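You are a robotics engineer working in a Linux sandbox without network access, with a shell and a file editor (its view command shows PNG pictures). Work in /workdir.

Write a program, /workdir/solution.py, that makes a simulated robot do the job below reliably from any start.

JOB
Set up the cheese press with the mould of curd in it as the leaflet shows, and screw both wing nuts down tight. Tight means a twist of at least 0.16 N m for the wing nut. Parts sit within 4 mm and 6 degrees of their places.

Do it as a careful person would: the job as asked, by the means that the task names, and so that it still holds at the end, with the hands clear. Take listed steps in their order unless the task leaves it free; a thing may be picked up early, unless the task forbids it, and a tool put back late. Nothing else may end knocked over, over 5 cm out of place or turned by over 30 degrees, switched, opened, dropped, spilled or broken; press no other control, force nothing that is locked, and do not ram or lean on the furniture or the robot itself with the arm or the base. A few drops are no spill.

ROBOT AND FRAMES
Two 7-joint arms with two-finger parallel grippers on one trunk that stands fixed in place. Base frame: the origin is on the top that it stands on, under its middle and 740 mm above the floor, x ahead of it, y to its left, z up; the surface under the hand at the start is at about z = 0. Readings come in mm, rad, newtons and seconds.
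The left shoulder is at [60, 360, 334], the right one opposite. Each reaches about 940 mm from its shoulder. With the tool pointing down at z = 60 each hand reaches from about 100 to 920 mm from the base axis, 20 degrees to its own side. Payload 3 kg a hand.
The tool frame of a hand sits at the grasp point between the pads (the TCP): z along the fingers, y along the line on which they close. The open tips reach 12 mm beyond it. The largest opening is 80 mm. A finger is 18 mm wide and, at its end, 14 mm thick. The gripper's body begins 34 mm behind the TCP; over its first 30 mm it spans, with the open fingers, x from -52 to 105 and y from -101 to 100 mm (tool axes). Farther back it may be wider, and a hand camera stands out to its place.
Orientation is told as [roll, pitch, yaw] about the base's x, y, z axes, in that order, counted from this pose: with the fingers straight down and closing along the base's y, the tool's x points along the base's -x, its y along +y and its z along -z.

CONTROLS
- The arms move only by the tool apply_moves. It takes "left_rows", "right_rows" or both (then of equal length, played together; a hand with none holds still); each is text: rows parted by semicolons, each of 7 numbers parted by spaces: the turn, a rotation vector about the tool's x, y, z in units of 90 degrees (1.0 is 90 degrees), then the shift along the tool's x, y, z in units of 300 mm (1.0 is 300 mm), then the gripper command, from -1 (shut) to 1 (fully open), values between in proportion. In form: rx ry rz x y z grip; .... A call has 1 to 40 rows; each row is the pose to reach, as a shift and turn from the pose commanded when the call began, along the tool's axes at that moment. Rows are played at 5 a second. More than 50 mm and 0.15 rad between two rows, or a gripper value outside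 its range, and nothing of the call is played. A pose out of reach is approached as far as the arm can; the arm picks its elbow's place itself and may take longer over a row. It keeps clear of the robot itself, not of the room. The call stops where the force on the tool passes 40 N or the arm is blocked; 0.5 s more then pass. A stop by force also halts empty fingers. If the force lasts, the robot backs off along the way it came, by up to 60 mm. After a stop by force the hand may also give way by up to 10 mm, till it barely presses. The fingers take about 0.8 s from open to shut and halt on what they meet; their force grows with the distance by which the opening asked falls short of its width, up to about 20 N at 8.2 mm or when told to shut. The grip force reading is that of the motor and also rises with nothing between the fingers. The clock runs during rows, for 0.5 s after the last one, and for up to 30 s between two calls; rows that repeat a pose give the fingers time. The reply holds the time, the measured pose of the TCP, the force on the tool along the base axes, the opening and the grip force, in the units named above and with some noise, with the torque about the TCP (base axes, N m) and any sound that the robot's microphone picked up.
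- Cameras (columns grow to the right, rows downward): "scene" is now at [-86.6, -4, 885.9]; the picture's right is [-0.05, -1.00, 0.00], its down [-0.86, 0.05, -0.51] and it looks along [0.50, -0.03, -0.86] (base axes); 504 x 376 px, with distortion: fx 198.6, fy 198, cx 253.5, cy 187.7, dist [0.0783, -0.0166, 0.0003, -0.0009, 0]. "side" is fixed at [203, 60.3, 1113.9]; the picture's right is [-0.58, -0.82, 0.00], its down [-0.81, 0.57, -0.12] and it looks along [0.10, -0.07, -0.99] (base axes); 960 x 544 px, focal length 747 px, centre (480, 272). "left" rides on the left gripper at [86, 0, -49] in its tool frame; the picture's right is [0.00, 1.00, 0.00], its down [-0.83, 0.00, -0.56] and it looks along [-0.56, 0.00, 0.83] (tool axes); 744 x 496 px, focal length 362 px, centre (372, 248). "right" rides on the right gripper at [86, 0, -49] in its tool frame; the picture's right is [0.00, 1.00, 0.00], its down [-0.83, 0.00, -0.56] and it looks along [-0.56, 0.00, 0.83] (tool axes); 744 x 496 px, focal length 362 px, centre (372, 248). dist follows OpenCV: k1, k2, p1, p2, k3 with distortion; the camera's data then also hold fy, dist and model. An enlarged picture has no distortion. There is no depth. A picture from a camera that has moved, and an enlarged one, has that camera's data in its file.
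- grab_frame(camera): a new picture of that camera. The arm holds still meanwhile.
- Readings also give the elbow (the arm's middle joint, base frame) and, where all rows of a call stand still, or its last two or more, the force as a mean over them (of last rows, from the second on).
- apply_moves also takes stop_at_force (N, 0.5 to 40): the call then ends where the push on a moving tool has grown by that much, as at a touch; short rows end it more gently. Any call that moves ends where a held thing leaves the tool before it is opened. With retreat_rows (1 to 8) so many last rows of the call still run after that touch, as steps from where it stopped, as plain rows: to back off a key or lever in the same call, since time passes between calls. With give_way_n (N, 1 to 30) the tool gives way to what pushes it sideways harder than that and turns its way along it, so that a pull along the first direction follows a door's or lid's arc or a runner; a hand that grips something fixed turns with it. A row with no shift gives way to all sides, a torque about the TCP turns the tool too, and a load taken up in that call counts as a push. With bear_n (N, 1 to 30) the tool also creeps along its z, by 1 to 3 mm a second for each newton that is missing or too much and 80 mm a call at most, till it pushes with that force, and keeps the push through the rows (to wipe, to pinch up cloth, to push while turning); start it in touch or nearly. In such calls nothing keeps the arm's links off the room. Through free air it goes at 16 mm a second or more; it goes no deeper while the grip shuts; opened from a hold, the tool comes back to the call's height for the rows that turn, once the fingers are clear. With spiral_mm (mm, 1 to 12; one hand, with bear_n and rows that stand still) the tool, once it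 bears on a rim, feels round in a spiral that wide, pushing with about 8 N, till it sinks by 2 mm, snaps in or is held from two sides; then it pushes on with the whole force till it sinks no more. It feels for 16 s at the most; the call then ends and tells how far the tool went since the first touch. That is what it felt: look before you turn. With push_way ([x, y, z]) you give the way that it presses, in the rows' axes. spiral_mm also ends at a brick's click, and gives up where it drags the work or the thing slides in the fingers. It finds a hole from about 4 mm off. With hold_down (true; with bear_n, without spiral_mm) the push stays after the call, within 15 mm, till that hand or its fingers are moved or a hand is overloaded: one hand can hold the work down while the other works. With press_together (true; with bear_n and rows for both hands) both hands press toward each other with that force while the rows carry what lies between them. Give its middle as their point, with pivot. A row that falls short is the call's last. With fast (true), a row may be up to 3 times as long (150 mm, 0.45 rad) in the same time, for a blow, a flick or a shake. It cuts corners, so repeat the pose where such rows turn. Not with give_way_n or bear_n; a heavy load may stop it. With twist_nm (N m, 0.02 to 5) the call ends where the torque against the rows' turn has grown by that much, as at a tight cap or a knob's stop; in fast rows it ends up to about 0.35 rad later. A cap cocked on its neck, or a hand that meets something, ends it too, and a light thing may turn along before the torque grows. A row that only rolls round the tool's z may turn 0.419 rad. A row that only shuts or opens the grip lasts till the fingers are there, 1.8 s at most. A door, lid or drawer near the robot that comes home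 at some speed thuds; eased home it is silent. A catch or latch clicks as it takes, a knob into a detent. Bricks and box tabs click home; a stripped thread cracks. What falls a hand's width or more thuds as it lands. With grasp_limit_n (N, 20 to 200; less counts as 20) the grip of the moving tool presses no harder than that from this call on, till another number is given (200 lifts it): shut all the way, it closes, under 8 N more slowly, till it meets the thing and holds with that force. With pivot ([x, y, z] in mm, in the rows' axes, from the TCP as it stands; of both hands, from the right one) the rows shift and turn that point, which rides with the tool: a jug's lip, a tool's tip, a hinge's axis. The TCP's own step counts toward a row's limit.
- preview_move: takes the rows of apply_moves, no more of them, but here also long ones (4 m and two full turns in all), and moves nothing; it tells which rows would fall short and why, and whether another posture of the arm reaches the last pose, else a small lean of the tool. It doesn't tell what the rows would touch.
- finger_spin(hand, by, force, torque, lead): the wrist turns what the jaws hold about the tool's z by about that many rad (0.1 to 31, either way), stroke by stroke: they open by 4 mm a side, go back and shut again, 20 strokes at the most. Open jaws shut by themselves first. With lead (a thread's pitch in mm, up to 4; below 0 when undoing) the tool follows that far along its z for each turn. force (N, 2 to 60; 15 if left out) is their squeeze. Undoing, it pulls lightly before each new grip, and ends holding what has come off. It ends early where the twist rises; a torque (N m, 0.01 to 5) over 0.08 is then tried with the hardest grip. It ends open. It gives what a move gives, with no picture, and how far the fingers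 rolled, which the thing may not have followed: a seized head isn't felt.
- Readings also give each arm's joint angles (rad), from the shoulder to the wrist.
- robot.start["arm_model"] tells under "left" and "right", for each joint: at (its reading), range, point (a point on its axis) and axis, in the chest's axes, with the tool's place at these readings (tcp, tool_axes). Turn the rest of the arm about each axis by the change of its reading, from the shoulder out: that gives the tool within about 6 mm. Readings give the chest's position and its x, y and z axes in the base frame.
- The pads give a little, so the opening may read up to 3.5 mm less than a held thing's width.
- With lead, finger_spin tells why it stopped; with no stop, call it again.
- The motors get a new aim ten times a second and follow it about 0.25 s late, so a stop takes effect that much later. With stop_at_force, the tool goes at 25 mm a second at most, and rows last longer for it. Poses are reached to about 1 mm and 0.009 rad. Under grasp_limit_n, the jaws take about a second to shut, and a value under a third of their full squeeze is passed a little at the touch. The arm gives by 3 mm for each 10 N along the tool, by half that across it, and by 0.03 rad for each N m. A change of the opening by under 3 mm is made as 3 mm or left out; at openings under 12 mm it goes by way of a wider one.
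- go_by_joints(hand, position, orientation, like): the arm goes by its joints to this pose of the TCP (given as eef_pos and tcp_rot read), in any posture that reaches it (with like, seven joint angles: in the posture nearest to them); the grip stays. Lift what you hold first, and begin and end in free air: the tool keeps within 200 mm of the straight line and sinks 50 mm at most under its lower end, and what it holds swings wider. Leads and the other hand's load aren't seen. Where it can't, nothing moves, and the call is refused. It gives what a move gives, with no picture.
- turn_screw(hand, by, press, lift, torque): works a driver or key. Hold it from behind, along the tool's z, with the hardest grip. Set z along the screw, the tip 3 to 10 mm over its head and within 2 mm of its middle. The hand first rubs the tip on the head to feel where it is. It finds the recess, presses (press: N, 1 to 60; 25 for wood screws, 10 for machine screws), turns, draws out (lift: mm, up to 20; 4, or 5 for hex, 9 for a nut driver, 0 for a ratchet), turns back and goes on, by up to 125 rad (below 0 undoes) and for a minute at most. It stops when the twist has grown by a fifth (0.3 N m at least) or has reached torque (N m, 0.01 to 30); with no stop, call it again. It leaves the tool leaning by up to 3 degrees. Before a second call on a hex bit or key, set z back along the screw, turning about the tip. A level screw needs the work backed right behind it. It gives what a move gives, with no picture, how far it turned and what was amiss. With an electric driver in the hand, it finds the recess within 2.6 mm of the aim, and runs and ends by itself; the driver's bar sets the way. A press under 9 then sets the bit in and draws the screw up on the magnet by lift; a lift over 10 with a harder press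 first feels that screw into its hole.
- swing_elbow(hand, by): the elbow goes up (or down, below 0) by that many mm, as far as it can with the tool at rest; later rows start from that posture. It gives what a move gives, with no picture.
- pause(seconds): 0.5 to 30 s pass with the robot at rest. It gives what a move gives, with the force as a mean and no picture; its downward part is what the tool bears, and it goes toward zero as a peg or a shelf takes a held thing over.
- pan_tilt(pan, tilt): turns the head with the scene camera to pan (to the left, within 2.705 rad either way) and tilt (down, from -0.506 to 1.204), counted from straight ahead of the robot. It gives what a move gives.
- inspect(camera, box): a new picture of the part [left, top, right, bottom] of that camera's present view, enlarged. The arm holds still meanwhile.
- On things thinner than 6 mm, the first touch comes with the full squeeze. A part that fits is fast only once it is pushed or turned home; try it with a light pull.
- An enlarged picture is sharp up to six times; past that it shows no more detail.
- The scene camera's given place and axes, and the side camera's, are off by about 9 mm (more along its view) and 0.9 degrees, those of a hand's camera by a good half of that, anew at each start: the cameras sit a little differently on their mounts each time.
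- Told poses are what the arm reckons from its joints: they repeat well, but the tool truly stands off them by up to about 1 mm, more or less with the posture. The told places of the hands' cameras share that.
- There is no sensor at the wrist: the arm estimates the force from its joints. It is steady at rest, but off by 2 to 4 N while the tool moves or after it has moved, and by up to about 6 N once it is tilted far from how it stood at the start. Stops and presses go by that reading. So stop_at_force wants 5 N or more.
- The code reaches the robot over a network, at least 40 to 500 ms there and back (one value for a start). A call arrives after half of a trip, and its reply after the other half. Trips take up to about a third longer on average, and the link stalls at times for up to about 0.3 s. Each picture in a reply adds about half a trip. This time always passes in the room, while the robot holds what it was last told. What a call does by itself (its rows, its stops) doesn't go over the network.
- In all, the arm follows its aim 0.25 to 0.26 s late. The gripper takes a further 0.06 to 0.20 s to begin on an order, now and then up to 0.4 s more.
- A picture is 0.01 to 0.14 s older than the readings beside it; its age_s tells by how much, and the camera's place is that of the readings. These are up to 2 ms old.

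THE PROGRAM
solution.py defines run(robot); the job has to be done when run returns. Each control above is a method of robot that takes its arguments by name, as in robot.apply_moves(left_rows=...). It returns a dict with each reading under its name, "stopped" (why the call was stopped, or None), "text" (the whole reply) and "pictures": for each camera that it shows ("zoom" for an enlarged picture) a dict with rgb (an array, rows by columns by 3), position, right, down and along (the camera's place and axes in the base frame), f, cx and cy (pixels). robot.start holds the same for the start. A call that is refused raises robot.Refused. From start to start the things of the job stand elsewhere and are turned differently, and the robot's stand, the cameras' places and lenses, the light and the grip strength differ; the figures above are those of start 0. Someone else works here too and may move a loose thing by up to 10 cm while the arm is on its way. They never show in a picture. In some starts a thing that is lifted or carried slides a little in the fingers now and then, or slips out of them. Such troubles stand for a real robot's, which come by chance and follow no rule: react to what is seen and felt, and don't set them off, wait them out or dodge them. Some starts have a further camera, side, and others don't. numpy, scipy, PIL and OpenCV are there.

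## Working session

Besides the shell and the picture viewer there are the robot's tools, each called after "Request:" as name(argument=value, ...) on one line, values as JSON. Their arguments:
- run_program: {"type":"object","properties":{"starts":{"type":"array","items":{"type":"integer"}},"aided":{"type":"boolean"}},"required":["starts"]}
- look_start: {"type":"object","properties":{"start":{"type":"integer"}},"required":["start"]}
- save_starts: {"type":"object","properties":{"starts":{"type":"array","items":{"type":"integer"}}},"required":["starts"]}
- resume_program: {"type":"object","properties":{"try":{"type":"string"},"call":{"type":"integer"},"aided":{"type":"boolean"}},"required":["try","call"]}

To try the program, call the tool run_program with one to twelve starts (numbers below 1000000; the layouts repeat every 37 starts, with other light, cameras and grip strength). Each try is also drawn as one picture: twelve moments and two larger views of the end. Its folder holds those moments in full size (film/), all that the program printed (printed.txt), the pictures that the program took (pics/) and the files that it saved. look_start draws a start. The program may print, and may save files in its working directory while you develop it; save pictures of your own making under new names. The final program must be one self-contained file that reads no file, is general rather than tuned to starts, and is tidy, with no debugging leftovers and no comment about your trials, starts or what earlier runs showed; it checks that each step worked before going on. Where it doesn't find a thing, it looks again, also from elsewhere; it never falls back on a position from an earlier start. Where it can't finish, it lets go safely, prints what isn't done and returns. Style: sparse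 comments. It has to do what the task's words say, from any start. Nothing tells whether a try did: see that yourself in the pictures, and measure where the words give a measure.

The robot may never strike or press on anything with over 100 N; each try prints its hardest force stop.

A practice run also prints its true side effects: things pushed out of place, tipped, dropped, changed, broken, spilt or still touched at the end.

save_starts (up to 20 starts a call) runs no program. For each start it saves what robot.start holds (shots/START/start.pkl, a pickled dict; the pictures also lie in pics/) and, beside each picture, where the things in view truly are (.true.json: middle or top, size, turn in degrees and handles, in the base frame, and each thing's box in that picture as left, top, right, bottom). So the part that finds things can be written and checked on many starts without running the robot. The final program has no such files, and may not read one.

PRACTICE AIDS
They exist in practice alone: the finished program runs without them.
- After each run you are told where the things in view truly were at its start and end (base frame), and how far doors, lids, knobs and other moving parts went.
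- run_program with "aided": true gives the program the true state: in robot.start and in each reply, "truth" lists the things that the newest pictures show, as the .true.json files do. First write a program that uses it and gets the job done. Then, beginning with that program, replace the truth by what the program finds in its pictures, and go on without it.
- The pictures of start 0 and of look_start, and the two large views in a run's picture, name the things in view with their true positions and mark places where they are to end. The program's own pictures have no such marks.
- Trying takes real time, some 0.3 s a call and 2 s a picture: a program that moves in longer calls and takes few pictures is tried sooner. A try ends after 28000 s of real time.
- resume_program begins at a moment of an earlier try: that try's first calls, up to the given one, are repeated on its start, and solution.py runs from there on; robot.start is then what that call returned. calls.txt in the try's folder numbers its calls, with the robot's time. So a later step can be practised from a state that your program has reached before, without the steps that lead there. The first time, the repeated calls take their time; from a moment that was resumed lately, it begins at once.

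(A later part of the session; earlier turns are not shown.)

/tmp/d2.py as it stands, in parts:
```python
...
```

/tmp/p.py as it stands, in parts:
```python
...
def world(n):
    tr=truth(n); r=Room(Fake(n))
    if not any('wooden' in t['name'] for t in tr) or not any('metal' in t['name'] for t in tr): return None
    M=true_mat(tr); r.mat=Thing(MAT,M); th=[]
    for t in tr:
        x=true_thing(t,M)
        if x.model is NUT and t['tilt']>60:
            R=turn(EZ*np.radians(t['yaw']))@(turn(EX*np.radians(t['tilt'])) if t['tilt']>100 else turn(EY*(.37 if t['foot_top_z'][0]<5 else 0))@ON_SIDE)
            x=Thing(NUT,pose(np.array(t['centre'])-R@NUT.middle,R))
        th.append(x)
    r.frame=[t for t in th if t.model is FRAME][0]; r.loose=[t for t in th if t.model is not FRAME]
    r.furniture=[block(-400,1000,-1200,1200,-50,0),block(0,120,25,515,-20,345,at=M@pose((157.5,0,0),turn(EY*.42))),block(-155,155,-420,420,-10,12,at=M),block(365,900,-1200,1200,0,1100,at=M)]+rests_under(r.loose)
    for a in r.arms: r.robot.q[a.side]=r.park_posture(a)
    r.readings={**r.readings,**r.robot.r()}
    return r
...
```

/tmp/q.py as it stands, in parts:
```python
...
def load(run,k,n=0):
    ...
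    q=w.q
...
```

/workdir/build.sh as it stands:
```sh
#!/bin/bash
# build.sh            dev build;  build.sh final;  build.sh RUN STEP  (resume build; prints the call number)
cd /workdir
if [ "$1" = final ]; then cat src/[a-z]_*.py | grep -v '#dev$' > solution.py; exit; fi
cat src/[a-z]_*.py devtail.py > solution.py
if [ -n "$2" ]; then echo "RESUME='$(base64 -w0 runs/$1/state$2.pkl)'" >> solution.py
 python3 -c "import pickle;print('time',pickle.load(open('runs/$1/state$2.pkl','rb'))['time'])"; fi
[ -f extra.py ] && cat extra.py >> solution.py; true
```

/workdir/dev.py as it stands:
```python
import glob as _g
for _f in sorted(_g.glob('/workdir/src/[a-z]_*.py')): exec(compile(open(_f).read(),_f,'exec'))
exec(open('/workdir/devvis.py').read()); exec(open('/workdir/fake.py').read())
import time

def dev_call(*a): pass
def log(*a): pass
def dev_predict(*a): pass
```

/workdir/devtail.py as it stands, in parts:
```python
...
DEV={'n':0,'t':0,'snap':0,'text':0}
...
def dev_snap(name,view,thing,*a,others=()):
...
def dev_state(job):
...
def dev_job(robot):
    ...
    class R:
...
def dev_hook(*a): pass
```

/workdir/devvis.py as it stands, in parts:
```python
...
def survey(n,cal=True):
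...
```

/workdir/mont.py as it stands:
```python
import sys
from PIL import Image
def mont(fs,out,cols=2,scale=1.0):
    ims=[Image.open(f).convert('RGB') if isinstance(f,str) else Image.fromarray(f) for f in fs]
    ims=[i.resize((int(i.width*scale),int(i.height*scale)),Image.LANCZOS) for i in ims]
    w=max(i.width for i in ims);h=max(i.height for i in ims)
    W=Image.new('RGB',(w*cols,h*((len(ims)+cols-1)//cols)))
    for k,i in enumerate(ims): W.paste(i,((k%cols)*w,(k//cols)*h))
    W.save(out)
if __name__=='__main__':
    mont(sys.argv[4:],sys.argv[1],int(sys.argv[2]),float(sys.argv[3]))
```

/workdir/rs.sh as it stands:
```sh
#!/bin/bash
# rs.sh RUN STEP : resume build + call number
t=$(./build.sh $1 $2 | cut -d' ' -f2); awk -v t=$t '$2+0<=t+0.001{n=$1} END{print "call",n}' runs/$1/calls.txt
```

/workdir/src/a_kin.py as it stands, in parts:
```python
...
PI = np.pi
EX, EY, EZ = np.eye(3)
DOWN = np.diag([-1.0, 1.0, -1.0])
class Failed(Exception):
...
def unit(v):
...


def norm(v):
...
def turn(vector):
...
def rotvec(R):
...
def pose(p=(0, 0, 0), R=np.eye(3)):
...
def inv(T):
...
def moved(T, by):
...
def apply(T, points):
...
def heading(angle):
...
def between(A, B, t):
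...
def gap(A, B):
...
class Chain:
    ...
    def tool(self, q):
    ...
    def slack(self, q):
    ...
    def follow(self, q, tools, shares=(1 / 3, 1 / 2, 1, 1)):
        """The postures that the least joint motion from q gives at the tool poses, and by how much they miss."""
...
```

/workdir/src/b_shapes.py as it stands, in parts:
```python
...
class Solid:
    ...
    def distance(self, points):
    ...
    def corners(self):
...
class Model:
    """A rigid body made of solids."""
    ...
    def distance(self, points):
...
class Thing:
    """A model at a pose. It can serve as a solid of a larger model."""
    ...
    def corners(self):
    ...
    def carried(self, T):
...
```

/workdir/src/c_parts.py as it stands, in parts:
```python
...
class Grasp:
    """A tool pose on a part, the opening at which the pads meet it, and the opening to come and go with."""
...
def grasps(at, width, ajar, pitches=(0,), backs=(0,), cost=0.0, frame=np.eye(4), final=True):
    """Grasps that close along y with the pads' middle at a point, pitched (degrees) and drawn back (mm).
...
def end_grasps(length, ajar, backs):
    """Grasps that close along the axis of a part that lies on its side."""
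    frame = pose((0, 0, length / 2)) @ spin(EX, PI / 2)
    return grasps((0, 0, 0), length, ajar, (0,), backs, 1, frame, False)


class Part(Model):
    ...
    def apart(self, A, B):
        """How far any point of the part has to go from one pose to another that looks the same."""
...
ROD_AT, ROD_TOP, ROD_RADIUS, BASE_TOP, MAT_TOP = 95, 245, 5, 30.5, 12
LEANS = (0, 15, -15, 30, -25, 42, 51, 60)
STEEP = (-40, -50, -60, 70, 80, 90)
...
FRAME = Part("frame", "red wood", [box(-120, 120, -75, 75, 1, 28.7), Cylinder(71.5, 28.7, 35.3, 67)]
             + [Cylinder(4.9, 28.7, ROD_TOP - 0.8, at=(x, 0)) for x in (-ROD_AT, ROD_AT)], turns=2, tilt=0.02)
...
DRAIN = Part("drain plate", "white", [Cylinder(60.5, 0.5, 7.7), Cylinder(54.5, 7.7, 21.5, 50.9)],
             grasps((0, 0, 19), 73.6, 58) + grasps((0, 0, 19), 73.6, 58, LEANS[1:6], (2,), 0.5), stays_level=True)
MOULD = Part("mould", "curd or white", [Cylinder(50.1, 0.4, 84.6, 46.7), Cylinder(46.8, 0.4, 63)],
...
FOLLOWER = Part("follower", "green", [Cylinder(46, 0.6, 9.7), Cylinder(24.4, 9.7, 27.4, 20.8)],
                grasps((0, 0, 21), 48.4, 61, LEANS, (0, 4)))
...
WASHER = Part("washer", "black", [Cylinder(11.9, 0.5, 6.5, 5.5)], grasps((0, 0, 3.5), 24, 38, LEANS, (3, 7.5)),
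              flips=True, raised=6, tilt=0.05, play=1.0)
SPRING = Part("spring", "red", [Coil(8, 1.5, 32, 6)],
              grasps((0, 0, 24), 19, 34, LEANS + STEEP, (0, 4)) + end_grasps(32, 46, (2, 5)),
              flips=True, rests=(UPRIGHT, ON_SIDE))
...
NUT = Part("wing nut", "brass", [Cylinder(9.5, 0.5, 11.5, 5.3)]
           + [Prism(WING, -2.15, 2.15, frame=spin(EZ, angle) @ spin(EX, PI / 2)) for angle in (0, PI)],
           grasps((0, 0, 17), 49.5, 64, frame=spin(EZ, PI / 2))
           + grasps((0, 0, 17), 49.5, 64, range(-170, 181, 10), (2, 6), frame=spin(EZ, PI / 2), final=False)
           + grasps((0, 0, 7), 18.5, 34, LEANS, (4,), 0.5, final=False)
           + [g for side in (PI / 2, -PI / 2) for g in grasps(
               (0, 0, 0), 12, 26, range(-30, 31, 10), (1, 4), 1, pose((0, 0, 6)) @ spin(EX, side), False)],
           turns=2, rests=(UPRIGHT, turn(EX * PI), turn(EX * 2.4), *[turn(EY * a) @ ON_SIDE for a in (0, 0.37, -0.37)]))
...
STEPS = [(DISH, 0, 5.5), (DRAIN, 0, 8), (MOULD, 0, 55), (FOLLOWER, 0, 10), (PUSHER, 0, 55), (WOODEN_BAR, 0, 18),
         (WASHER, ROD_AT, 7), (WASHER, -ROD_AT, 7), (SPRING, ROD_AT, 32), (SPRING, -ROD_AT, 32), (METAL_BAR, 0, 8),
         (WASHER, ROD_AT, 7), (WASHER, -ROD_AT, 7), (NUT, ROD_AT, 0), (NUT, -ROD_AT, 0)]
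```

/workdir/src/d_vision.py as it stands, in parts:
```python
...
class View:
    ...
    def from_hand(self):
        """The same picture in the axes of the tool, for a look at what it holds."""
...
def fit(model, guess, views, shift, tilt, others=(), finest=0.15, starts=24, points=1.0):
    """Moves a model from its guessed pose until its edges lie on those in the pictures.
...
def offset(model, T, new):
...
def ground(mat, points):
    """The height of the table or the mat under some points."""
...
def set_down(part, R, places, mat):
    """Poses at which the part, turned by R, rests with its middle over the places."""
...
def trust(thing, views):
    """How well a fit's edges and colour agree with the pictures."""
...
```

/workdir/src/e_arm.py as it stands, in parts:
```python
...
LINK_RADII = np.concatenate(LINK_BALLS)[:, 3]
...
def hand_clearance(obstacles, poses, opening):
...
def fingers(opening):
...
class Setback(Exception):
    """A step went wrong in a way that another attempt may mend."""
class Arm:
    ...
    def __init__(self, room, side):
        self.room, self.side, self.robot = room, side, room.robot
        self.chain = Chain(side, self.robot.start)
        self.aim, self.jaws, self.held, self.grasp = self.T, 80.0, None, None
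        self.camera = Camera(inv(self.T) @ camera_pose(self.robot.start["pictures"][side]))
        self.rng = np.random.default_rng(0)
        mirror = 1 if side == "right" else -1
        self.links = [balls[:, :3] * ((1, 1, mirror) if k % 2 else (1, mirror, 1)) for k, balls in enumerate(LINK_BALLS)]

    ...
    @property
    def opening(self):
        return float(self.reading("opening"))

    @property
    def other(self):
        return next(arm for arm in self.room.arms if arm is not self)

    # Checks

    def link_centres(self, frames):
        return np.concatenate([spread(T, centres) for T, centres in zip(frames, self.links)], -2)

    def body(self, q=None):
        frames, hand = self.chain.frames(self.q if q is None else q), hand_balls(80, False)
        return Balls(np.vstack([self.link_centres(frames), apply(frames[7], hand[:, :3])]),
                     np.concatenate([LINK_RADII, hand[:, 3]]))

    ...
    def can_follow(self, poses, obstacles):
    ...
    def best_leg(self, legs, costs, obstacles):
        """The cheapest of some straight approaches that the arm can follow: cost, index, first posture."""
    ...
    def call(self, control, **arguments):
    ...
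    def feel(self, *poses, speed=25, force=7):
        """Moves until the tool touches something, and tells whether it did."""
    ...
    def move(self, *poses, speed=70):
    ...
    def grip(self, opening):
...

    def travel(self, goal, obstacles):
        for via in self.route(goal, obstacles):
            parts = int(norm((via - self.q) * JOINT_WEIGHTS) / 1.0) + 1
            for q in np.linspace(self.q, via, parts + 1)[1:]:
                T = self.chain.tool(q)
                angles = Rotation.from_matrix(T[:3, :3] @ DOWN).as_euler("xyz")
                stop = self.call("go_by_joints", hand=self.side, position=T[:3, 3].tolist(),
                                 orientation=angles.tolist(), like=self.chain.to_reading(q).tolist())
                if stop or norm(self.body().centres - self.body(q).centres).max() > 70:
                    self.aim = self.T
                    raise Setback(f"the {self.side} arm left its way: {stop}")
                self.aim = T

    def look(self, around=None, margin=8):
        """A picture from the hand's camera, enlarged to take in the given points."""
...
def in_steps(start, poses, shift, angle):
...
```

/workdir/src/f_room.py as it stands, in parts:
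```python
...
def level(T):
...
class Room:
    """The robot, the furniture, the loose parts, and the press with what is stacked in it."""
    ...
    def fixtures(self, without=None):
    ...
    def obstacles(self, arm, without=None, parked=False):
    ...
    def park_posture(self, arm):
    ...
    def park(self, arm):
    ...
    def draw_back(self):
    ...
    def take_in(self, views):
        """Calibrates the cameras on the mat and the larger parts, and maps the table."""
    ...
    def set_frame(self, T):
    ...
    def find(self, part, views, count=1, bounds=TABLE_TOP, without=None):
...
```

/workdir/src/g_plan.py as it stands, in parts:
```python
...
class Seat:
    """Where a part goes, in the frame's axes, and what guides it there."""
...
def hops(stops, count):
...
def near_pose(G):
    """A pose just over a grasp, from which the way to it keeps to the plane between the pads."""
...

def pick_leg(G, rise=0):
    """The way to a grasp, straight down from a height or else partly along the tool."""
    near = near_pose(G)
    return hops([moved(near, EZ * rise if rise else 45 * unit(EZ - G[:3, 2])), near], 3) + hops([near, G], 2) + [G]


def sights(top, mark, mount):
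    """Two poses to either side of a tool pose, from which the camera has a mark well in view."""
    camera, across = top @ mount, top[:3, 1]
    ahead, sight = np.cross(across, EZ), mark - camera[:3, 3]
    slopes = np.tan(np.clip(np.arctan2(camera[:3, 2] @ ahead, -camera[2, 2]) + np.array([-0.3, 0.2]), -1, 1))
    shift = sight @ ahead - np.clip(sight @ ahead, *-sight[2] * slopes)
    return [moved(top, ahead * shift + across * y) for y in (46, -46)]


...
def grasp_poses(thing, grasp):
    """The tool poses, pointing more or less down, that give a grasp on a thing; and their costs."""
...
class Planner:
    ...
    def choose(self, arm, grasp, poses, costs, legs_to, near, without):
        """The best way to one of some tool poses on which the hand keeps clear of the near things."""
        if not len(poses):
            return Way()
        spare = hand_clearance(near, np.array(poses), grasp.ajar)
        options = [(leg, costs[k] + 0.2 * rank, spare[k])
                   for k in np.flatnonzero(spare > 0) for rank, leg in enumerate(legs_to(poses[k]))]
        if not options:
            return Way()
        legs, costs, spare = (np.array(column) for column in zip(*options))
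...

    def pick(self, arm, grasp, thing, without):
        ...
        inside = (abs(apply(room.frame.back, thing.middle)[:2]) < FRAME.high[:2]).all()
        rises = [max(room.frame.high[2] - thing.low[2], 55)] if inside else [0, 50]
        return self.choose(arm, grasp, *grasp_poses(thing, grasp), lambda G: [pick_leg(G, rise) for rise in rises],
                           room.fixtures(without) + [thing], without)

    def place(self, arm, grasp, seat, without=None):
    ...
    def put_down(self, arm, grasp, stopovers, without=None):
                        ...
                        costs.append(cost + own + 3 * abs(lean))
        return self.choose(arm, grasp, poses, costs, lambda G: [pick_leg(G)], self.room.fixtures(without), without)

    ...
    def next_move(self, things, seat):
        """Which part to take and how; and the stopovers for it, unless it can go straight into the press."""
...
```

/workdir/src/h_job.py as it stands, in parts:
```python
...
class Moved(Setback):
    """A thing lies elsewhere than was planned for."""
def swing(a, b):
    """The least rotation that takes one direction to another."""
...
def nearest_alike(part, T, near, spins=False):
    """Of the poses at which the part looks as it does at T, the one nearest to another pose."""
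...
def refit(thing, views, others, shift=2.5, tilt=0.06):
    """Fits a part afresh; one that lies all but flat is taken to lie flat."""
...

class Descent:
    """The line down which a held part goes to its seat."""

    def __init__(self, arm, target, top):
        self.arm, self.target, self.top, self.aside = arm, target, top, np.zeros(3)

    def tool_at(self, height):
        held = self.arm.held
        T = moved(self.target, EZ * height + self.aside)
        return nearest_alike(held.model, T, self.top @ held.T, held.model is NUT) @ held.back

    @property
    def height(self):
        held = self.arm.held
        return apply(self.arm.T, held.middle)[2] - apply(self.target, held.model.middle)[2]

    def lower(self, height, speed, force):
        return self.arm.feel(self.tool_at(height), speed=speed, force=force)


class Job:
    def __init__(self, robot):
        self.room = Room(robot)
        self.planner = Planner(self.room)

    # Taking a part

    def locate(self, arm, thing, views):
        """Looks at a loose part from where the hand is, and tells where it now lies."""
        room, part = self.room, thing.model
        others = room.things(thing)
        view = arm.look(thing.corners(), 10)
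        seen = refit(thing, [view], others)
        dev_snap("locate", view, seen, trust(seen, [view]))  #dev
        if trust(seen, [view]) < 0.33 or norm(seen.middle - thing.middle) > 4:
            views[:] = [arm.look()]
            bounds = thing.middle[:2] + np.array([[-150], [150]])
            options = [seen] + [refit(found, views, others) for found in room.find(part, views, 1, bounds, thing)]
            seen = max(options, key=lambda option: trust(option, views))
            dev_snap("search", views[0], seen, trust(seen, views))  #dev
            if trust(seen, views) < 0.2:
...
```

```bash
cd /workdir && cat > ed.py <<'E'
def sub(f,a,b,n=1):
    s=open(f).read(); assert a in s,(f,a); open(f,'w').write(s.replace(a,b,n))
def cut(f,a,b,new):
    s=open(f).read(); i=s.index(a); j=s.index(b,i) if b else len(s); open(f,'w').write(s[:i]+new+s[j:])
A,B,C,D,E,F,G,H=['/workdir/src/'+n+'.py' for n in 'a_kin b_shapes c_parts d_vision e_arm f_room g_plan h_job'.split()]
E
python3 - <<'X'
from ed import *
sub(C,"grasps((0, 0, 19), 73.6, 58, LEANS[1:6], (2,), 0.5)","grasps((0, 0, 20), 73.6, 58, LEANS[1:6], (3,), 0.5)")
sub(C,"length, ajar, (0,), backs, 1, frame, False)","length, ajar, (0, 7.5), backs, 1, frame, False)")
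sub(C,"LEANS + STEEP, (0, 4)) + end_grasps(32, 46, (2, 5))","LEANS + STEEP, (0, 6)) + end_grasps(32, 46, (2, 5, 8))")
sub(C,"range(-170, 181, 10), (2, 6), frame","range(-170, 181, 10), (2, 6, 9), frame")
sub(C,"           + grasps((0, 0, 7), 18.5, 34, LEANS, (4,), 0.5, final=False)","           + [g for x in (-17, 17) for g in grasps((x, 0, 19), 4.3, 20, LEANS, (4,), 0.7, final=False)]")
sub(C,"range(-30, 31, 10), (1, 4), 1,","range(-40, 41, 10), (3, 8, 12), 1,")
cut(G,"def pick_leg","def sights",'''def pick_leg(G, rise):
    """The way down to a grasp, from a pose that lies so far off the near one."""
    near = near_pose(G)
    return hops([moved(near, rise), near], 3) + hops([near, G], 2) + [G]


def pick_legs(G):
    """Ways to a grasp: partly along the tool, straight down, and in from either side."""
    rises = [45 * unit(EZ - G[:3, 2]), 50 * EZ] + [20 * EZ + y * G[:3, 1] for y in (-50, 50)]
    return [pick_leg(G, rise) for rise in rises]


''')
sub(G,'''        rises = [max(room.frame.high[2] - thing.low[2], 55)] if inside else [0, 50]
        return self.choose(arm, grasp, *grasp_poses(thing, grasp), lambda G: [pick_leg(G, rise) for rise in rises],
                           room.fixtures(without) + [thing], without)''','''        rise = EZ * max(room.frame.high[2] - thing.low[2], 55)
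        legs_to = (lambda G: [pick_leg(G, rise)]) if inside else pick_legs
        return self.choose(arm, grasp, *grasp_poses(thing, grasp), legs_to, room.fixtures(without) + [thing], without)''')
sub(G,"lambda G: [pick_leg(G)], self.room","lambda G: pick_legs(G)[:1], self.room")
sub(G,"costs[k] + 0.2 * rank","costs[k] + 0.3 * min(rank, 2)")
sub('/tmp/p.py',"            x=Thing(NUT,pose(np.array(t['centre'])-R@NUT.middle,R))","""            Rs=[R]+([turn(R[:,2]*-.74)@R,turn(R[:,2]*.74)@R] if t['tilt']<100 and t['foot_top_z'][0]<5 else [])
            Rs=[R for R in Rs if abs(R[2,0])<.5]
            x=max((Thing(NUT,pose(np.array(t['centre'])-R@NUT.middle,R)) for R in Rs),key=lambda x:(apply(x.T,NUT.body)[:,2]-ground(r.mat,apply(x.T,NUT.body))).min())""")
X
cat > pt.sh <<'E'
#!/bin/bash
# offline planner test on two cores
a=(); b=(); i=0; for n in "$@"; do if ((i++%2)); then b+=($n); else a+=($n); fi; done
cd /workdir; (OMP_NUM_THREADS=1 python3 /tmp/p.py ${a[@]} > /tmp/p1.out 2>&1 & OMP_NUM_THREADS=1 python3 /tmp/p.py ${b[@]} > /tmp/p2.out 2>&1; wait)
sort -n /tmp/p1.out /tmp/p2.out | python3 -c "
import sys,re
for l in sys.stdin:
    p=l.strip().split(' | '); print(p[0],' | '.join(x for x in p[1:] if 'FAIL' in x or x.count('~')>1 or '[' in x or 'unseen' in x or any(float(v)>2.2 for v in re.findall(r'[lr>](\d\.\d)',x))),p[-1].split()[-1] if len(p)>1 else '')"
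E
chmod +x pt.sh; timeout 570 ./pt.sh 1 2 3 5 6 9 12 13 14 16 19 20
```

```text
1   29
2  wing l0.9p0~90 l1.3p-40~11 l0.5p0>1.0 36 36
3  wash r2.5p15>0.8d0 42
5  meta FAIL@[ 380. -128.   26.] 25
6  spri r2.5p0~90 r1.2p60>0.5 39
9  spri FAIL@[265. 433.  10.] | meta r2.8p4>0.7 | wing FAIL@[367. 417.  10.] 37 37
12  foll r2.5p15~0 r0.4p0>1.6 26
13  foll l2.7p42~0 l0.5p0>0.7 | wing l1.4p0~90 l1.2p-40~11 l1.0p0>0.3 31 31
14   35
16  wing l0.4p-90~90 l1.2p60~11 l0.8p0>0.3 | wing l1.4p0~90 l0.8p70~11 l1.2p0>0.5 54 54
19  wing l0.5p-90~90 l1.2p60~11 r0.7p0>1.0 [19s] 44 44
20  spri l1.1p0~90 l3.0p60>0.3 | wing l0.6p0~90 l1.2p60~11 l0.9p0>0.3 [18s] | wing l0.8p0~90 l1.3p-40~11 l0.5p0>0.5 [15s] 74 74
```

```bash
cd /workdir && cp -r src /tmp/src_bak2 && mkdir -p /tmp/bg && cp -r src dev.py devvis.py fake.py /tmp/bg/ && (nohup ./pt.sh 0 4 7 8 10 11 15 17 18 21 22 23 24 25 26 27 28 29 30 31 32 33 34 35 36 > /tmp/pt.out 2>&1 &) ; sleep 8; python3 - <<'X'
from ed import *
cut(H,"class Descent",None,'''class Descent:
    """The line down which a held part goes to its seat."""

    def __init__(self, arm, target, top):
        self.arm, self.target, self.top, self.aside = arm, target, top, np.zeros(3)

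    def tool_at(self, height):
        held = self.arm.held
        T = moved(self.target, EZ * height + self.aside)
        return nearest_alike(held.model, T, self.top @ held.T, held.model is NUT) @ held.back

    @property
    def height(self):
        held = self.arm.held
        return apply(self.arm.T, held.middle)[2] - apply(self.target, held.model.middle)[2]

    def lower(self, height, speed, force):
        T = self.tool_at(height)
        self.arm.way_out = [moved(T, EZ * (self.top - T)[2, 3])]
        return self.arm.feel(T, speed=speed, force=force)


class Job:
    def __init__(self, robot):
        self.room = Room(robot)
        self.planner = Planner(self.room)

    # Taking a part

    def locate(self, arm, thing, views):
        """Looks at a loose part from where the hand is, and tells where it now lies."""
        room, part = self.room, thing.model
        others = room.things(thing)
        view = arm.look(thing.corners(), 10)
        seen = refit(thing, [view], others)
        dev_snap("locate", view, seen, trust(seen, [view]))  #dev
        if trust(seen, [view]) < 0.33 or norm(seen.middle - thing.middle) > 4:
            views[:] = [arm.look()]
            bounds = thing.middle[:2] + np.array([[-150], [150]])
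            options = [seen] + [refit(found, views, others) for found in room.find(part, views, 1, bounds, thing)]
            seen = max(options, key=lambda option: trust(option, views))
            dev_snap("search", views[0], seen, trust(seen, views))  #dev
            if trust(seen, views) < 0.2:
                room.loose.remove(thing)
                raise Moved(f"the {part.name} is no longer where it was")
        if norm(seen.middle - thing.middle) > 4 + 4 * (not views):
            views.clear()
        views.append(view)
        if len(views) > 1:
            seen = refit(seen, views, others, 1.5, 0.04)
        room.loose[room.loose.index(thing)] = seen
        if part.apart(seen.T, thing.T) > 10 + part.reach / 10:
            raise Moved(f"the {part.name} has moved")
        return seen

    def asides(self, arm):
        """Up to two poses beside the present one to which the hand is free to go."""
        room, top = self.room, arm.aim
        across, ahead = top[:3, 1], np.cross(top[:3, 1], EZ)
        poses = [moved(top, by) for by in (42 * across, -42 * across, 30 * EZ - 30 * ahead, 30 * EZ + 30 * ahead)]
        return [T for T in poses if hand_clearance(room.fixtures(), np.array(in_steps(top, [T], 12, 1)), arm.jaws).min() > 5
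                and arm.can_follow([T, top], room.obstacles(arm))][:2]

    def approach(self, thing, way):
        """Brings the open fingers round a part, looking at it on the way. Tells where it and the grasp are."""
        room, arm, grasp, part = self.room, way.arm, way.grasp, thing.model
        room.park(arm.other)
        arm.grip(grasp.ajar)
        room.travel(arm, way.q)
        views, top, G = [], way.leg[0], way.leg[-1]
        thing = self.locate(arm, thing, views)
        for T in self.asides(arm):
            arm.way_out = [top]
            arm.move(T)
            thing = self.locate(arm, thing, views)
        arm.move(top)
        for low in (False, True):
            G = nearest_alike(part, thing.T, G @ inv(grasp.T)) @ grasp.T
            stops = [near_pose(G), G]
            if (hand_clearance(room.fixtures(), np.array(in_steps(arm.aim, stops, 10, 1)), grasp.ajar).min() < -0.9
                    or not arm.can_follow(stops, room.obstacles(arm, thing))):
                raise Moved(f"the way to the {part.name} isn't free")
            arm.way_out = [near_pose(G), top]
            if arm.feel(*[between(*stops, 0.3), G] if low else stops[:1]):
                raise Setback(f"the fingers met something on their way to the {part.name}")
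            if not low:
                thing = self.locate(arm, thing, views)
        return thing, G

    def pick(self, thing, way):
        arm, grasp, part = way.arm, way.grasp, thing.model
        thing, G = self.approach(thing, way)
        log("pick", part.name, arm.side, thing.middle, "tilt", np.degrees(np.arccos(min(thing.T[2, 2], 1))), "pitch", np.degrees(np.arcsin(grasp.T[2, 0])))  #dev
        slip = inv(arm.T) @ G
        arm.grip(80 if grasp.inside else 0)
        arm.move(arm.aim)
        log("opening", arm.opening, grasp.width)  #dev
        if abs(arm.opening - grasp.width) > 3.5:
            arm.grip(grasp.ajar)
            raise Moved(f"the fingers missed the {part.name}")
        centred = pose(slip[:3, 3] * (1, 0, 1), turn(rotvec(slip[:3, :3]) * EY))
        arm.held, arm.grasp = Thing(part, centred @ inv(G) @ thing.T), grasp
        self.room.loose.remove(thing)
        arm.move(near_pose(G), speed=30)
        arm.move(way.leg[0], speed=50)
        arm.way_out = []
        self.check_hold(arm)

    def check_hold(self, arm):
        """Measures how the part sits in the fingers."""
        part, T = arm.held.model, arm.held.T
        if abs(arm.opening - arm.grasp.width) > 4:
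            raise Setback(f"the {part.name} isn't held as it should be")
        view = arm.look(apply(arm.T, arm.held.corners()), 8).from_hand()
        best = fit(part, T, [view], (0.6, 1, 0.3), 0.01)
        first = best  #dev
        for shift, tilt in (((3, 1, 3), (0.02, 0.08, 0.02)), ((8, 1, 8), (0.02, 0.25, 0.02))):
            slid = fit(part, fit(part, T, [view], shift, tilt, starts=60).T, [view], (0.6, 0.6, 0.3), 0.01)
            if slid.support > 1.2 * best.support + 0.03:
                best = slid
        dev_snap("hold", view, best, first.support, offset(part, T, best.T))  #dev
        if trust(best, [view]) < 0.15:
            raise Setback(f"the {part.name} isn't held as it should be")
        arm.held = best

    def let_go(self, arm):
        thing = arm.held.carried(arm.T)
        arm.held = None
        arm.grip(arm.grasp.ajar)
        arm.move(arm.aim)
        return thing

    def put_down(self, arm, stopovers):
        room, part = self.room, arm.held.model
        way = self.planner.put_down(arm, arm.present_grasp(), stopovers)
        if way.q is None:
            way = self.planner.put_down(arm, arm.grasp, stopovers)
        if way.q is None:
            raise Setback(f"there is no room to put the {part.name} down")
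        room.travel(arm, way.q)
        G = way.leg[-1]
        arm.way_out = [near_pose(G), way.leg[0]]
        if not (arm.feel(near_pose(G), moved(G, EZ * 5)) or arm.feel(moved(G, -EZ * 0.5), speed=6, force=5)):
            log("no touch")  #dev
        thing = self.let_go(arm)
        R = thing.T[:3, :3]
        R = swing(R[:, 2], EZ) @ R if R[2, 2] > 0.8 else R
        room.loose.append(Thing(part, set_down(part, R, thing.middle[None], room.mat)[0]))
        log("put down", part.name, room.loose[-1].middle, thing.T[2, :3])  #dev
        arm.back_out()

    # Putting it into the press

    def track_press(self, view):
        room, before = self.room, self.room.frame
        press = Model([Thing(FRAME)] + room.stacked)
        found = fit(press, before.T, [view], (3, 3, 0.05), (1e-4, 1e-4, 0.015), room.loose, finest=0.3)
        dev_snap("press", view, found, offset(press, before.T, found.T))  #dev
        if found.support < 0.3:
            raise Setback("the press isn't where it was")
        room.set_frame(found.T)

    def line_up(self, arm, seat, way):
        """Measures the seat and the hold, and brings the part just over its entry."""
        room, views = self.room, []
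        *stops, top = way.leg[::3][:2 * len(seat.marks) + 1]
        for k, T in enumerate(stops):
            arm.move(T)
            views.append(arm.look(seat.marks[k // 2].carried(room.frame.T).corners(), 6))
        self.check_hold(arm)
        guide = seat.guide.carried(room.frame.T)
        others = room.press()[1:] if seat.rods else room.press()[:-1]
        found = fit(guide.model, guide.T, views, 1.5, (1e-4, 1e-4, 0.004), others, finest=0.1, points=3)
        dev_snap("guide", views[-1], found, offset(guide.model, guide.T, found.T), others=others)  #dev
        if found.support < 0.2:
            raise Setback(f"the seat of the {seat.part.name} isn't to be seen")
        descent = Descent(arm, found.T @ seat.guide.back @ seat.T, top)
        arm.move(descent.tool_at(ROD_TOP + 28 - seat.z), speed=60)
        if descent.lower(seat.entry + 12, 25, 8):
            raise Setback(f"the {seat.part.name} met something on its way down")
        self.check_hold(arm)
        return descent

    def enter(self, arm, seat, descent):
        """Gets the part past its entry, feeling round for it where it is blocked."""
        goal = max(seat.entry - (14 if len(seat.rods) > 1 else 8), 2)
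        rings = [heading(np.arange(6 * k) * PI / 3 / k + k) * k for k in (1, 2)]
        for count, aside in enumerate(np.vstack([np.zeros(3), *rings]) * seat.part.play):
            descent.aside = aside
            arm.move(descent.tool_at(seat.entry + 5), descent.tool_at(seat.entry + 3), speed=30)
            touched, hold = descent.lower(goal, 6, 5), arm.held
            log("entry", count, aside, descent.height - seat.entry, touched)  #dev
            if seat.rods or touched and count % 3 == 0:
                self.check_hold(arm)
            if descent.height < goal + 3.5 and gap(hold.T, arm.held.T)[1] < 0.035 + 1 / seat.part.reach:
                return
            arm.move(moved(arm.aim, EZ * (seat.entry + 4 - descent.height + np.ptp(arm.held.carried(arm.T).corners()[:, 2]) - seat.part.height)), speed=20)
        raise Setback(f"the {seat.part.name} doesn't go in")

    def install(self, arm, seat):
        room, part = self.room, seat.part
        way = self.planner.place(arm, arm.present_grasp(), seat)
        if way.q is None:
            raise Setback(f"the {part.name} can't be put in as it is held")
        room.travel(arm, way.q)
        self.track_press(arm.look())
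        descent = self.line_up(arm, seat, way)
        dev_hook(self, arm, seat, locals())  #dev
        if part is NUT:
            raise Failed("nut")
        self.enter(arm, seat, descent)
        drop = (room.frame.back @ way.bottom @ inv(way.grasp.T))[2, 3] - seat.z
        for force in (7, 10, 14):
            if descent.height < drop + 6 or not descent.lower(drop + 4, 25, force):
                break
        if drop < 1:
            descent.lower(-4, 6, 5)
        log("height", part.name, descent.height, "entry", seat.entry, "drop", drop)  #dev
        if descent.height > (seat.entry - 8 if part is WASHER else 8 if seat.rods or part is FOLLOWER else 4):
            raise Setback(f"the {part.name} doesn't go down to its seat")
        self.let_go(arm)
        arm.back_out()
        views = [arm.look(apply(descent.target, part.corners), 12)]
        arm.move(way.leg[0])
        self.confirm(seat, descent.target, views + [arm.look(apply(descent.target, part.corners), 12)])

    def confirm(self, seat, target, views):
        """Counts the part as stacked if the pictures show it at its seat."""
        room, part = self.room, seat.part
        seen = refit(Thing(part, target), views, room.press(), 2, 0.03)
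        dev_snap("seated", views[-1], seen, trust(seen, views), offset(part, target, seen.T), others=room.press())  #dev
        if trust(seen, views) < 0.12:
            raise Setback(f"the {part.name} isn't at its seat")
        T = seat.T if seat.rods else room.frame.back @ seen.T
        room.stacked.append(Thing(part, pose((*T[:2, 3], T[2, 3] if part is FOLLOWER else seat.z), level(T))))

    def do_step(self, index):
        room = self.room
        for _ in range(8):
            seat = Seat(index, room.stacked)
            try:
                things = [thing for thing in room.loose if thing.model is seat.part]
                thing, way, stopovers = self.planner.next_move(things, seat)
                self.pick(thing, way)
                if stopovers is None:
                    return self.install(way.arm, seat)
                self.put_down(way.arm, stopovers)
            except Moved as trouble:
                log("SETBACK", trouble)  #dev
                for arm in room.arms:
                    arm.back_out()

    def run(self):
        room = self.room
        if not room.frame:
            room.draw_back()
            room.take_in(room.survey())
        for index in range(len(room.stacked), len(STEPS)):
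            dev_state(self)  #dev
            self.do_step(index)


def run(robot):
    dev_job(robot).run()  #dev
''')
sub(E,"        self.rng = np.random.default_rng(0)\n","        self.rng, self.way_out = np.random.default_rng(0), []\n")
sub(E,"    # Checks\n",'''    def present_grasp(self):
        return Grasp(self.held.back, self.grasp.width, self.grasp.ajar, self.grasp.cost, self.grasp.final)

    # Checks
''')
sub(E,"    def travel(self",'''    def back_out(self):
        """Leaves tight quarters the way the hand came in."""
        way, self.way_out = self.way_out, []
        for T in way:
            if T[2, 3] > self.aim[2, 3] - 3:
                self.move(T, speed=45)

    def travel(self''')
sub(E,'''                stop = self.call("go_by_joints",''','''                log("  go", self.q, "->", q) if DEV.get("go") else 0  #dev
                stop = self.call("go_by_joints",''')
X
echo "DEV['go']=1" > extra.py; ./rs.sh 024_start0 8
```

```text
call 323
```

Request:
resume_program(try="024_start0", call=323)

```text
start 0: the program crashed; ended at 465 s after 7 calls; force stops 0; side effects: none; picture: runs/025_start0/film.png
truly, at the start (base frame, mm): cheese press frame middle [318.0, 40.0, 135.0], turned -90.0 degrees; whey dish middle [305.0, 325.0, 24.0], turned -90.0 degrees; drain plate middle [462.0, 325.0, 23.0], turned -90.0 degrees; mould of curd middle [472.0, -225.0, 55.0], turned -90.0 degrees; round follower middle [285.0, -220.0, 26.0], turned -90.0 degrees; pusher block middle [442.0, -374.0, 40.0], turned 29.0 degrees; wooden press bar middle [380.0, 208.0, 31.0], turned 0.0 degrees; metal top bar middle [380.0, -128.0, 26.0], turned 0.0 degrees; thick washer middle [260.0, -320.0, 24.0], turned -90.0 degrees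; thick washer middle [366.0, -320.0, 24.0], turned -90.0 degrees; pressure spring middle [194.0, 180.0, 16.0], turned -24.0 degrees; thick washer middle [313.0, -320.0, 24.0], turned -90.0 degrees; thick washer middle [419.0, -320.0, 24.0], turned -90.0 degrees; pressure spring middle [336.0, 449.0, 28.0], turned -32.0 degrees; wing nut middle [420.0, 427.0, 24.0], turned -90.0 degrees; wing nut middle [490.0, 427.0, 24.0], turned -90.0 degrees
truly, at the end (base frame, mm): cheese press frame middle [318.0, 40.0, 135.0], turned -90.0 degrees; whey dish middle [317.0, 41.0, 55.0], turned -102.0 degrees; drain plate middle [317.0, 41.0, 59.0], turned -90.0 degrees; mould of curd middle [318.0, 42.0, 98.0], turned -120.0 degrees; round follower middle [317.0, 42.0, 125.0], turned -16.0 degrees; wooden press bar middle [318.0, 40.0, 185.0], turned -90.0 degrees; metal top bar middle [380.0, -128.0, 26.0], turned 0.0 degrees; thick washer middle [260.0, -320.0, 24.0], turned -90.0 degrees; thick washer middle [318.0, -55.0, 197.0], turned -112.0 degrees; pressure spring middle [194.0, 180.0, 16.0], turned -24.0 degrees; thick washer middle [313.0, -320.0, 24.0], turned -90.0 degrees; thick washer middle [317.0, 135.0, 197.0], turned -113.0 degrees; pressure spring middle [336.0, 449.0, 28.0], turned -32.0 degrees; wing nut middle [420.0, 427.0, 24.0], turned -90.0 degrees; wing nut middle [490.0, 427.0, 24.0], turned -90.0 degrees; work board middle [380.0, 40.0, 11.0], turned -90.0 degrees
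[455] === STEP 8 spring
[457]   go [ 0.03 -0.25  0.57 -2.41  0.72  1.96  1.  ] -> [ 0.08 -0.07  0.97 -1.87 -0.14  2.54 -0.09]
[459]   posture right [ 0.08 -0.07  0.97 -1.87 -0.14  2.54 -0.09] got [ 0.16 -0.06  0.89 -1.87 -0.15  2.54 -0.09]
[459]   go [ 0.16 -0.06  0.89 -1.87 -0.15  2.54 -0.09] -> [ 0.39  0.21  0.78 -2.04 -0.37  2.56 -0.93]
[461]   go [ 0.39  0.21  0.78 -2.04 -0.37  2.56 -0.94] -> [ 0.61  0.48  0.68 -2.22 -0.6   2.58 -1.77]
[463]   s1 locate 0.56/214 0.44
[463]   s2 search 0.56/214 0.44
Traceback (most recent call last):
  File "solution.py", line 1908, in run
    dev_job(robot).run()  #dev
    ~~~~~~~~~~~~~~~~~~^^
  File "solution.py", line 1904, in run
    self.do_step(index)
    ~~~~~~~~~~~~^^^^^^^
  File "solution.py", line 1888, in do_step
    self.pick(thing, way)
    ~~~~~~~~~^^^^^^^^^^^^
  File "solution.py", line 1736, in pick
    thing, G = self.approach(thing, way)
               ~~~~~~~~~~~~~^^^^^^^^^^^^
  File "solution.py", line 1718, in approach
    arm.move(T)
    ~~~~~~~~^^^
  File "solution.py", line 1195, in move
    raise Setback(f"the {self.side} arm stopped: {stop}")
<run_path>.Setback: the right arm stopped: it fell short
```

```bash
cd /workdir && sed -i 's/^    if reply.get(.stopped.):$/    if "short" in reply["text"] or "clear" in reply["text"]: log("  TEXT",[l[:200] for l in reply["text"].split("\\n") if "short" in l or "clear" in l])\n&/' devtail.py; cat > /tmp/e.py <<'E'
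exec(open('/tmp/q.py').read().split("if __name__")[0])
job=load('024_start0',8); r=job.room; a=r.arms[1]
q=np.array([ 0.61,0.48,0.68,-2.22,-0.6,2.58,-1.77]); T=a.chain.tool(q); print(T)
b=a.body(q)
for nm,o in (('mast',r.stand[0]),('lfoot',r.stand[1]),('left',r.arms[0].body(r.park_posture(r.arms[0])))):
    d=o.distance(b.centres)-b.radii; k=d.argmin(); print(nm,d[k],k,len(LINK_RADII),b.centres[k],b.radii[k])
E
python3 /tmp/e.py; tail -3 runs/025_start0/calls.txt; ls runs/025_start0 runs/025_start0/film
```

```text
[[  0.932   0.361   0.029 197.529]
 [  0.359  -0.932   0.048 175.169]
 [  0.044  -0.035  -0.998 106.401]
 [  0.      0.      0.      1.   ]]
mast 32.09837562428385 22 29 [118.704  37.65  342.925] 42.0
lfoot 61.979906937651705 29 29 [166.394 248.985 163.161] 23.0
left 56.10041235833117 69 29 [156.688 229.939 228.061] 24.0
328 463.2 s inspect
329 463.4 s grab_frame
330 464.9 s apply_moves
runs/025_start0:
calls.txt
film
film.png
pics
printed.txt
s001.jpg
s002.jpg
solution.py
state8.pkl

runs/025_start0/film:
00_0s.png
01_23s.png
02_61s.png
03_88s.png
04_111s.png
05_132s.png
06_168s.png
07_200s.png
08_249s.png
09_311s.png
10_373s.png
11_465s.png
```

```bash
cd /workdir && cat > extra.py <<'E'
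def run(robot):
    job=dev_job(robot); r=job.room; a=r.arms[1]
    r.readings={**r.readings,**robot.pause(seconds=.5)}; a.aim=a.T
    def gaps(q):
        b=a.body(q); out=[]
        for nm,o in (('mast',r.stand[0]),('lfoot',r.stand[1]),('left',r.arms[0].body())):
            d=o.distance(b.centres)-b.radii; k=d.argmin(); out.append(f'{nm} {d[k]:.0f}#{k}')
        return out
    def probe(way,n=40,step=4):
        steps=[moved(a.aim,unit(way)*step*k) for k in range(1,n+1)]
        rows=';'.join(' '.join(f'{v:.5f}' for v in [0,0,0,*(inv(a.aim)@T)[:3,3]/300,a.jaws/40-1]) for T in steps)
        t=robot.preview_move(right_rows=rows)['text']; print(way,t[:330].replace('\n',' / '))
        import re; m=re.search(r'[Rr]ows? (\d+)',t)
        if m:
            q=a.q
            for T in steps[:int(m.group(1))]: q=a.chain.follow(q,T)[0]
            print('   ',m.group(1),gaps(q),q)
    a.jaws=34; print(gaps(a.q))
    for way in ((-.36,.93,0),(-1,0,0),(-1,-1,0),(-.5,1,-.8),(0,1,1)): probe(way)
E
./build.sh 024_start0 8
```

```text
time 454.8
```

Request:
resume_program(try="025_start0", call=327)

```text
start 0: the program ran to its end; ended at 465 s after 6 calls; force stops 0; side effects: none; picture: runs/026_start0/film.png
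truly, at the start (base frame, mm): cheese press frame middle [318.0, 40.0, 135.0], turned -90.0 degrees; whey dish middle [305.0, 325.0, 24.0], turned -90.0 degrees; drain plate middle [462.0, 325.0, 23.0], turned -90.0 degrees; mould of curd middle [472.0, -225.0, 55.0], turned -90.0 degrees; round follower middle [285.0, -220.0, 26.0], turned -90.0 degrees; pusher block middle [442.0, -374.0, 40.0], turned 29.0 degrees; wooden press bar middle [380.0, 208.0, 31.0], turned 0.0 degrees; metal top bar middle [380.0, -128.0, 26.0], turned 0.0 degrees; thick washer middle [260.0, -320.0, 24.0], turned -90.0 degrees; thick washer middle [366.0, -320.0, 24.0], turned -90.0 degrees; pressure spring middle [194.0, 180.0, 16.0], turned -24.0 degrees; thick washer middle [313.0, -320.0, 24.0], turned -90.0 degrees; thick washer middle [419.0, -320.0, 24.0], turned -90.0 degrees; pressure spring middle [336.0, 449.0, 28.0], turned -32.0 degrees; wing nut middle [420.0, 427.0, 24.0], turned -90.0 degrees; wing nut middle [490.0, 427.0, 24.0], turned -90.0 degrees
truly, at the end (base frame, mm): cheese press frame middle [318.0, 40.0, 135.0], turned -90.0 degrees; whey dish middle [317.0, 41.0, 55.0], turned -102.0 degrees; drain plate middle [317.0, 41.0, 59.0], turned -90.0 degrees; mould of curd middle [318.0, 42.0, 98.0], turned -120.0 degrees; round follower middle [317.0, 42.0, 125.0], turned -16.0 degrees; pusher block middle [317.0, 43.0, 148.0], turned -178.0 degrees; wooden press bar middle [318.0, 40.0, 185.0], turned -90.0 degrees; metal top bar middle [380.0, -128.0, 26.0], turned 0.0 degrees; thick washer middle [260.0, -320.0, 24.0], turned -90.0 degrees; pressure spring middle [194.0, 180.0, 16.0], turned -24.0 degrees; thick washer middle [317.0, 135.0, 197.0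], turned -113.0 degrees; pressure spring middle [336.0, 449.0, 28.0], turned -32.0 degrees; wing nut middle [420.0, 427.0, 24.0], turned -90.0 degrees; wing nut middle [490.0, 427.0, 24.0], turned -90.0 degrees; work board middle [380.0, 40.0, 11.0], turned -90.0 degrees
['mast 31#22', 'lfoot 58#29', 'left 54#69']
(-0.36, 0.93, 0) right hand would fall short: row 8, 9, 10, 11, 12, 13, 14, 15, 16, 17, 18, 19, 20, 21, 22, 23, 24, 25, 26, 27, 28, 29, 30, 31, 32, 33, 34, 35, 36, 37, 38, 39, 40 (row 8: the arm would meet the robot's body; short by 6.0 mm and 0.0 rad; no clear posture reaches the last pose from here)
    8 ['mast 35#22', 'lfoot 31#29', 'left 23#27'] [ 0.67  0.55  0.68 -2.12 -0.61  2.53 -1.74]
(-1, 0, 0) right hand would fall short: row 13, 14, 15, 16, 17, 18, 19, 20, 21, 22, 23, 24, 25, 26, 27, 28, 29, 30, 31, 32, 33, 34, 35, 36, 37, 38, 39, 40 (row 13: the arm would meet the robot's body; short by 4.0 mm and 0.0 rad; another posture of the arm reaches the last pose)
    13 ['mast -7#22', 'lfoot 30#29', 'left 35#29'] [ 0.68  0.47  0.71 -2.25 -0.61  2.59 -1.66]
(-1, -1, 0) every row is in reach
(-0.5, 1, -0.8) right hand would fall short: row 8, 9, 10, 11, 12, 13, 14, 15, 16, 17, 18, 19, 20, 21, 22, 23, 24, 25, 26, 27, 28, 29, 30, 31, 32, 33, 34, 35, 36, 37, 38, 39, 40 (row 8: the arm would meet the robot's body; short by 5.0 mm and 0.0 rad; no clear posture reaches the last pose from here)
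    8 ['mast 34#22', 'lfoot 30#29', 'left 28#27'] [ 0.69  0.57  0.64 -2.13 -0.65  2.57 -1.71]
(0, 1, 1) right hand would fall short: row 16, 17, 18, 19, 20, 21, 22, 23, 24, 25, 26, 27, 28, 29, 30, 31, 32, 33, 34, 35, 36, 37, 38, 39, 40 (row 16: the arm would meet the other arm; short by 4.0 mm and 0.0 rad; no clear posture reaches the last pose from here; it does with the tool turned by [-0.192, 0.489, 0.017] rad about the base ax
    16 ['mast 45#21', 'lfoot 61#29', 'left -4#69'] [ 0.62  0.5   0.74 -2.06 -0.53  2.43 -1.81]
```

```bash
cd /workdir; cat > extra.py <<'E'
def run(robot):
    import re
    job=dev_job(robot); r=job.room; a=r.arms[0]
    r.readings={**r.readings,**robot.pause(seconds=.5)}
    for x in r.arms: x.aim=x.T
    r.park(r.arms[1]); a.grip(40); out=[]; S=a.chain.shoulder*(1,1,0)
    def G_at(az,pitch,rad,z): return pose(S+heading(az)*rad+EZ*z,turn(EZ*az)@turn(EY*pitch)@DOWN)
    for az in (-1.1,-.75,-.4,0,.4,.75,1.1):
        _,_,q=a.best_leg(np.array([[G_at(az,.7,330,330)]]),np.zeros(1),r.obstacles(a))
        r.travel(a,q)
        for pitch,z in ((.9,20),(.65,20),(1.2,60),(1.2,150)):
            steps=in_steps(a.aim,[G_at(az,pitch,300,z)],45,.14); n0=len(steps); steps+=[G_at(az,pitch,rad,z) for rad in (260,220,190)]+[G_at(az,pitch,rad,z) for rad in np.arange(170,40,-5.)]; steps=steps[:40]
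            rows=';'.join(' '.join(f'{v:.5f}' for v in [*rotvec((inv(a.aim)@T)[:3,:3])/(PI/2),*(inv(a.aim)@T)[:3,3]/300,0]) for T in steps)
            t=robot.preview_move(left_rows=rows)['text']; m=re.search(r'\(row (\d+): (.*?); short by ([\d.]+)',t)
            if m:
                q=a.q
                for T in steps[:int(m.group(1))]: q=a.chain.follow(q,T)[0]
                out.append((az,pitch,z,q,m.group(2),float(m.group(3)))); print(az,pitch,z,'rad',round(norm((T[:3,3]-S)[:2])),m.group(2)[9:],m.group(3),'slack %.2f'%a.chain.slack(q))
    pickle.dump(out,open('probe.pkl','wb'))
E
./build.sh 024_start0 8; cat /tmp/pt.out
```

```text
time 454.8
0   28
4   30
7   44
8  wash r2.5p15>0.8d0 36
10  wing FAIL@[495. 372.  11.] 37 37
11  wing l0.6p0~90 l1.5p-40~11 l0.8p0>1.4 [16s] 48 48
15   32
17   36
18   33
21  wing l0.7p0~90 l1.3p-40~11 l0.7p0>0.4 [20s] | wing l1.4p0~90 l1.3p-40~11 l1.1p0>0.3 58 58
22  wing l0.8p0~90 l1.2p-50~11 l1.6p0>1.4 41 41
23  wash r2.4p15>0.9d0 27
24   31
25  wash r2.5p15>0.8d0 | wing FAIL@[425. 421.  11.] 46 46
26  spri l2.4p51>0.3 | wash r2.4p15>0.8d0 43
27   27
28   30
29  spri l2.5p-15>0.6 30
30  wing l1.3p0~90 l1.3p-40~11 l1.1p0>0.3 38 38
31  wing l0.3p-80~90 l1.2p-40~11 l0.4p0>1.5 34 34
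32  wing l1.2p0~90 l1.2p-40~11 l0.4p0>1.3 39 39
33   31
34  wing l1.9p0~90 l1.3p-40~11 l0.7p0>0.4 | wing FAIL@[381. 368.  10.] 39 39
35   30
36  wing l0.6p0~90 l1.1p-50~23 l0.8p0>0.4 31 31
```

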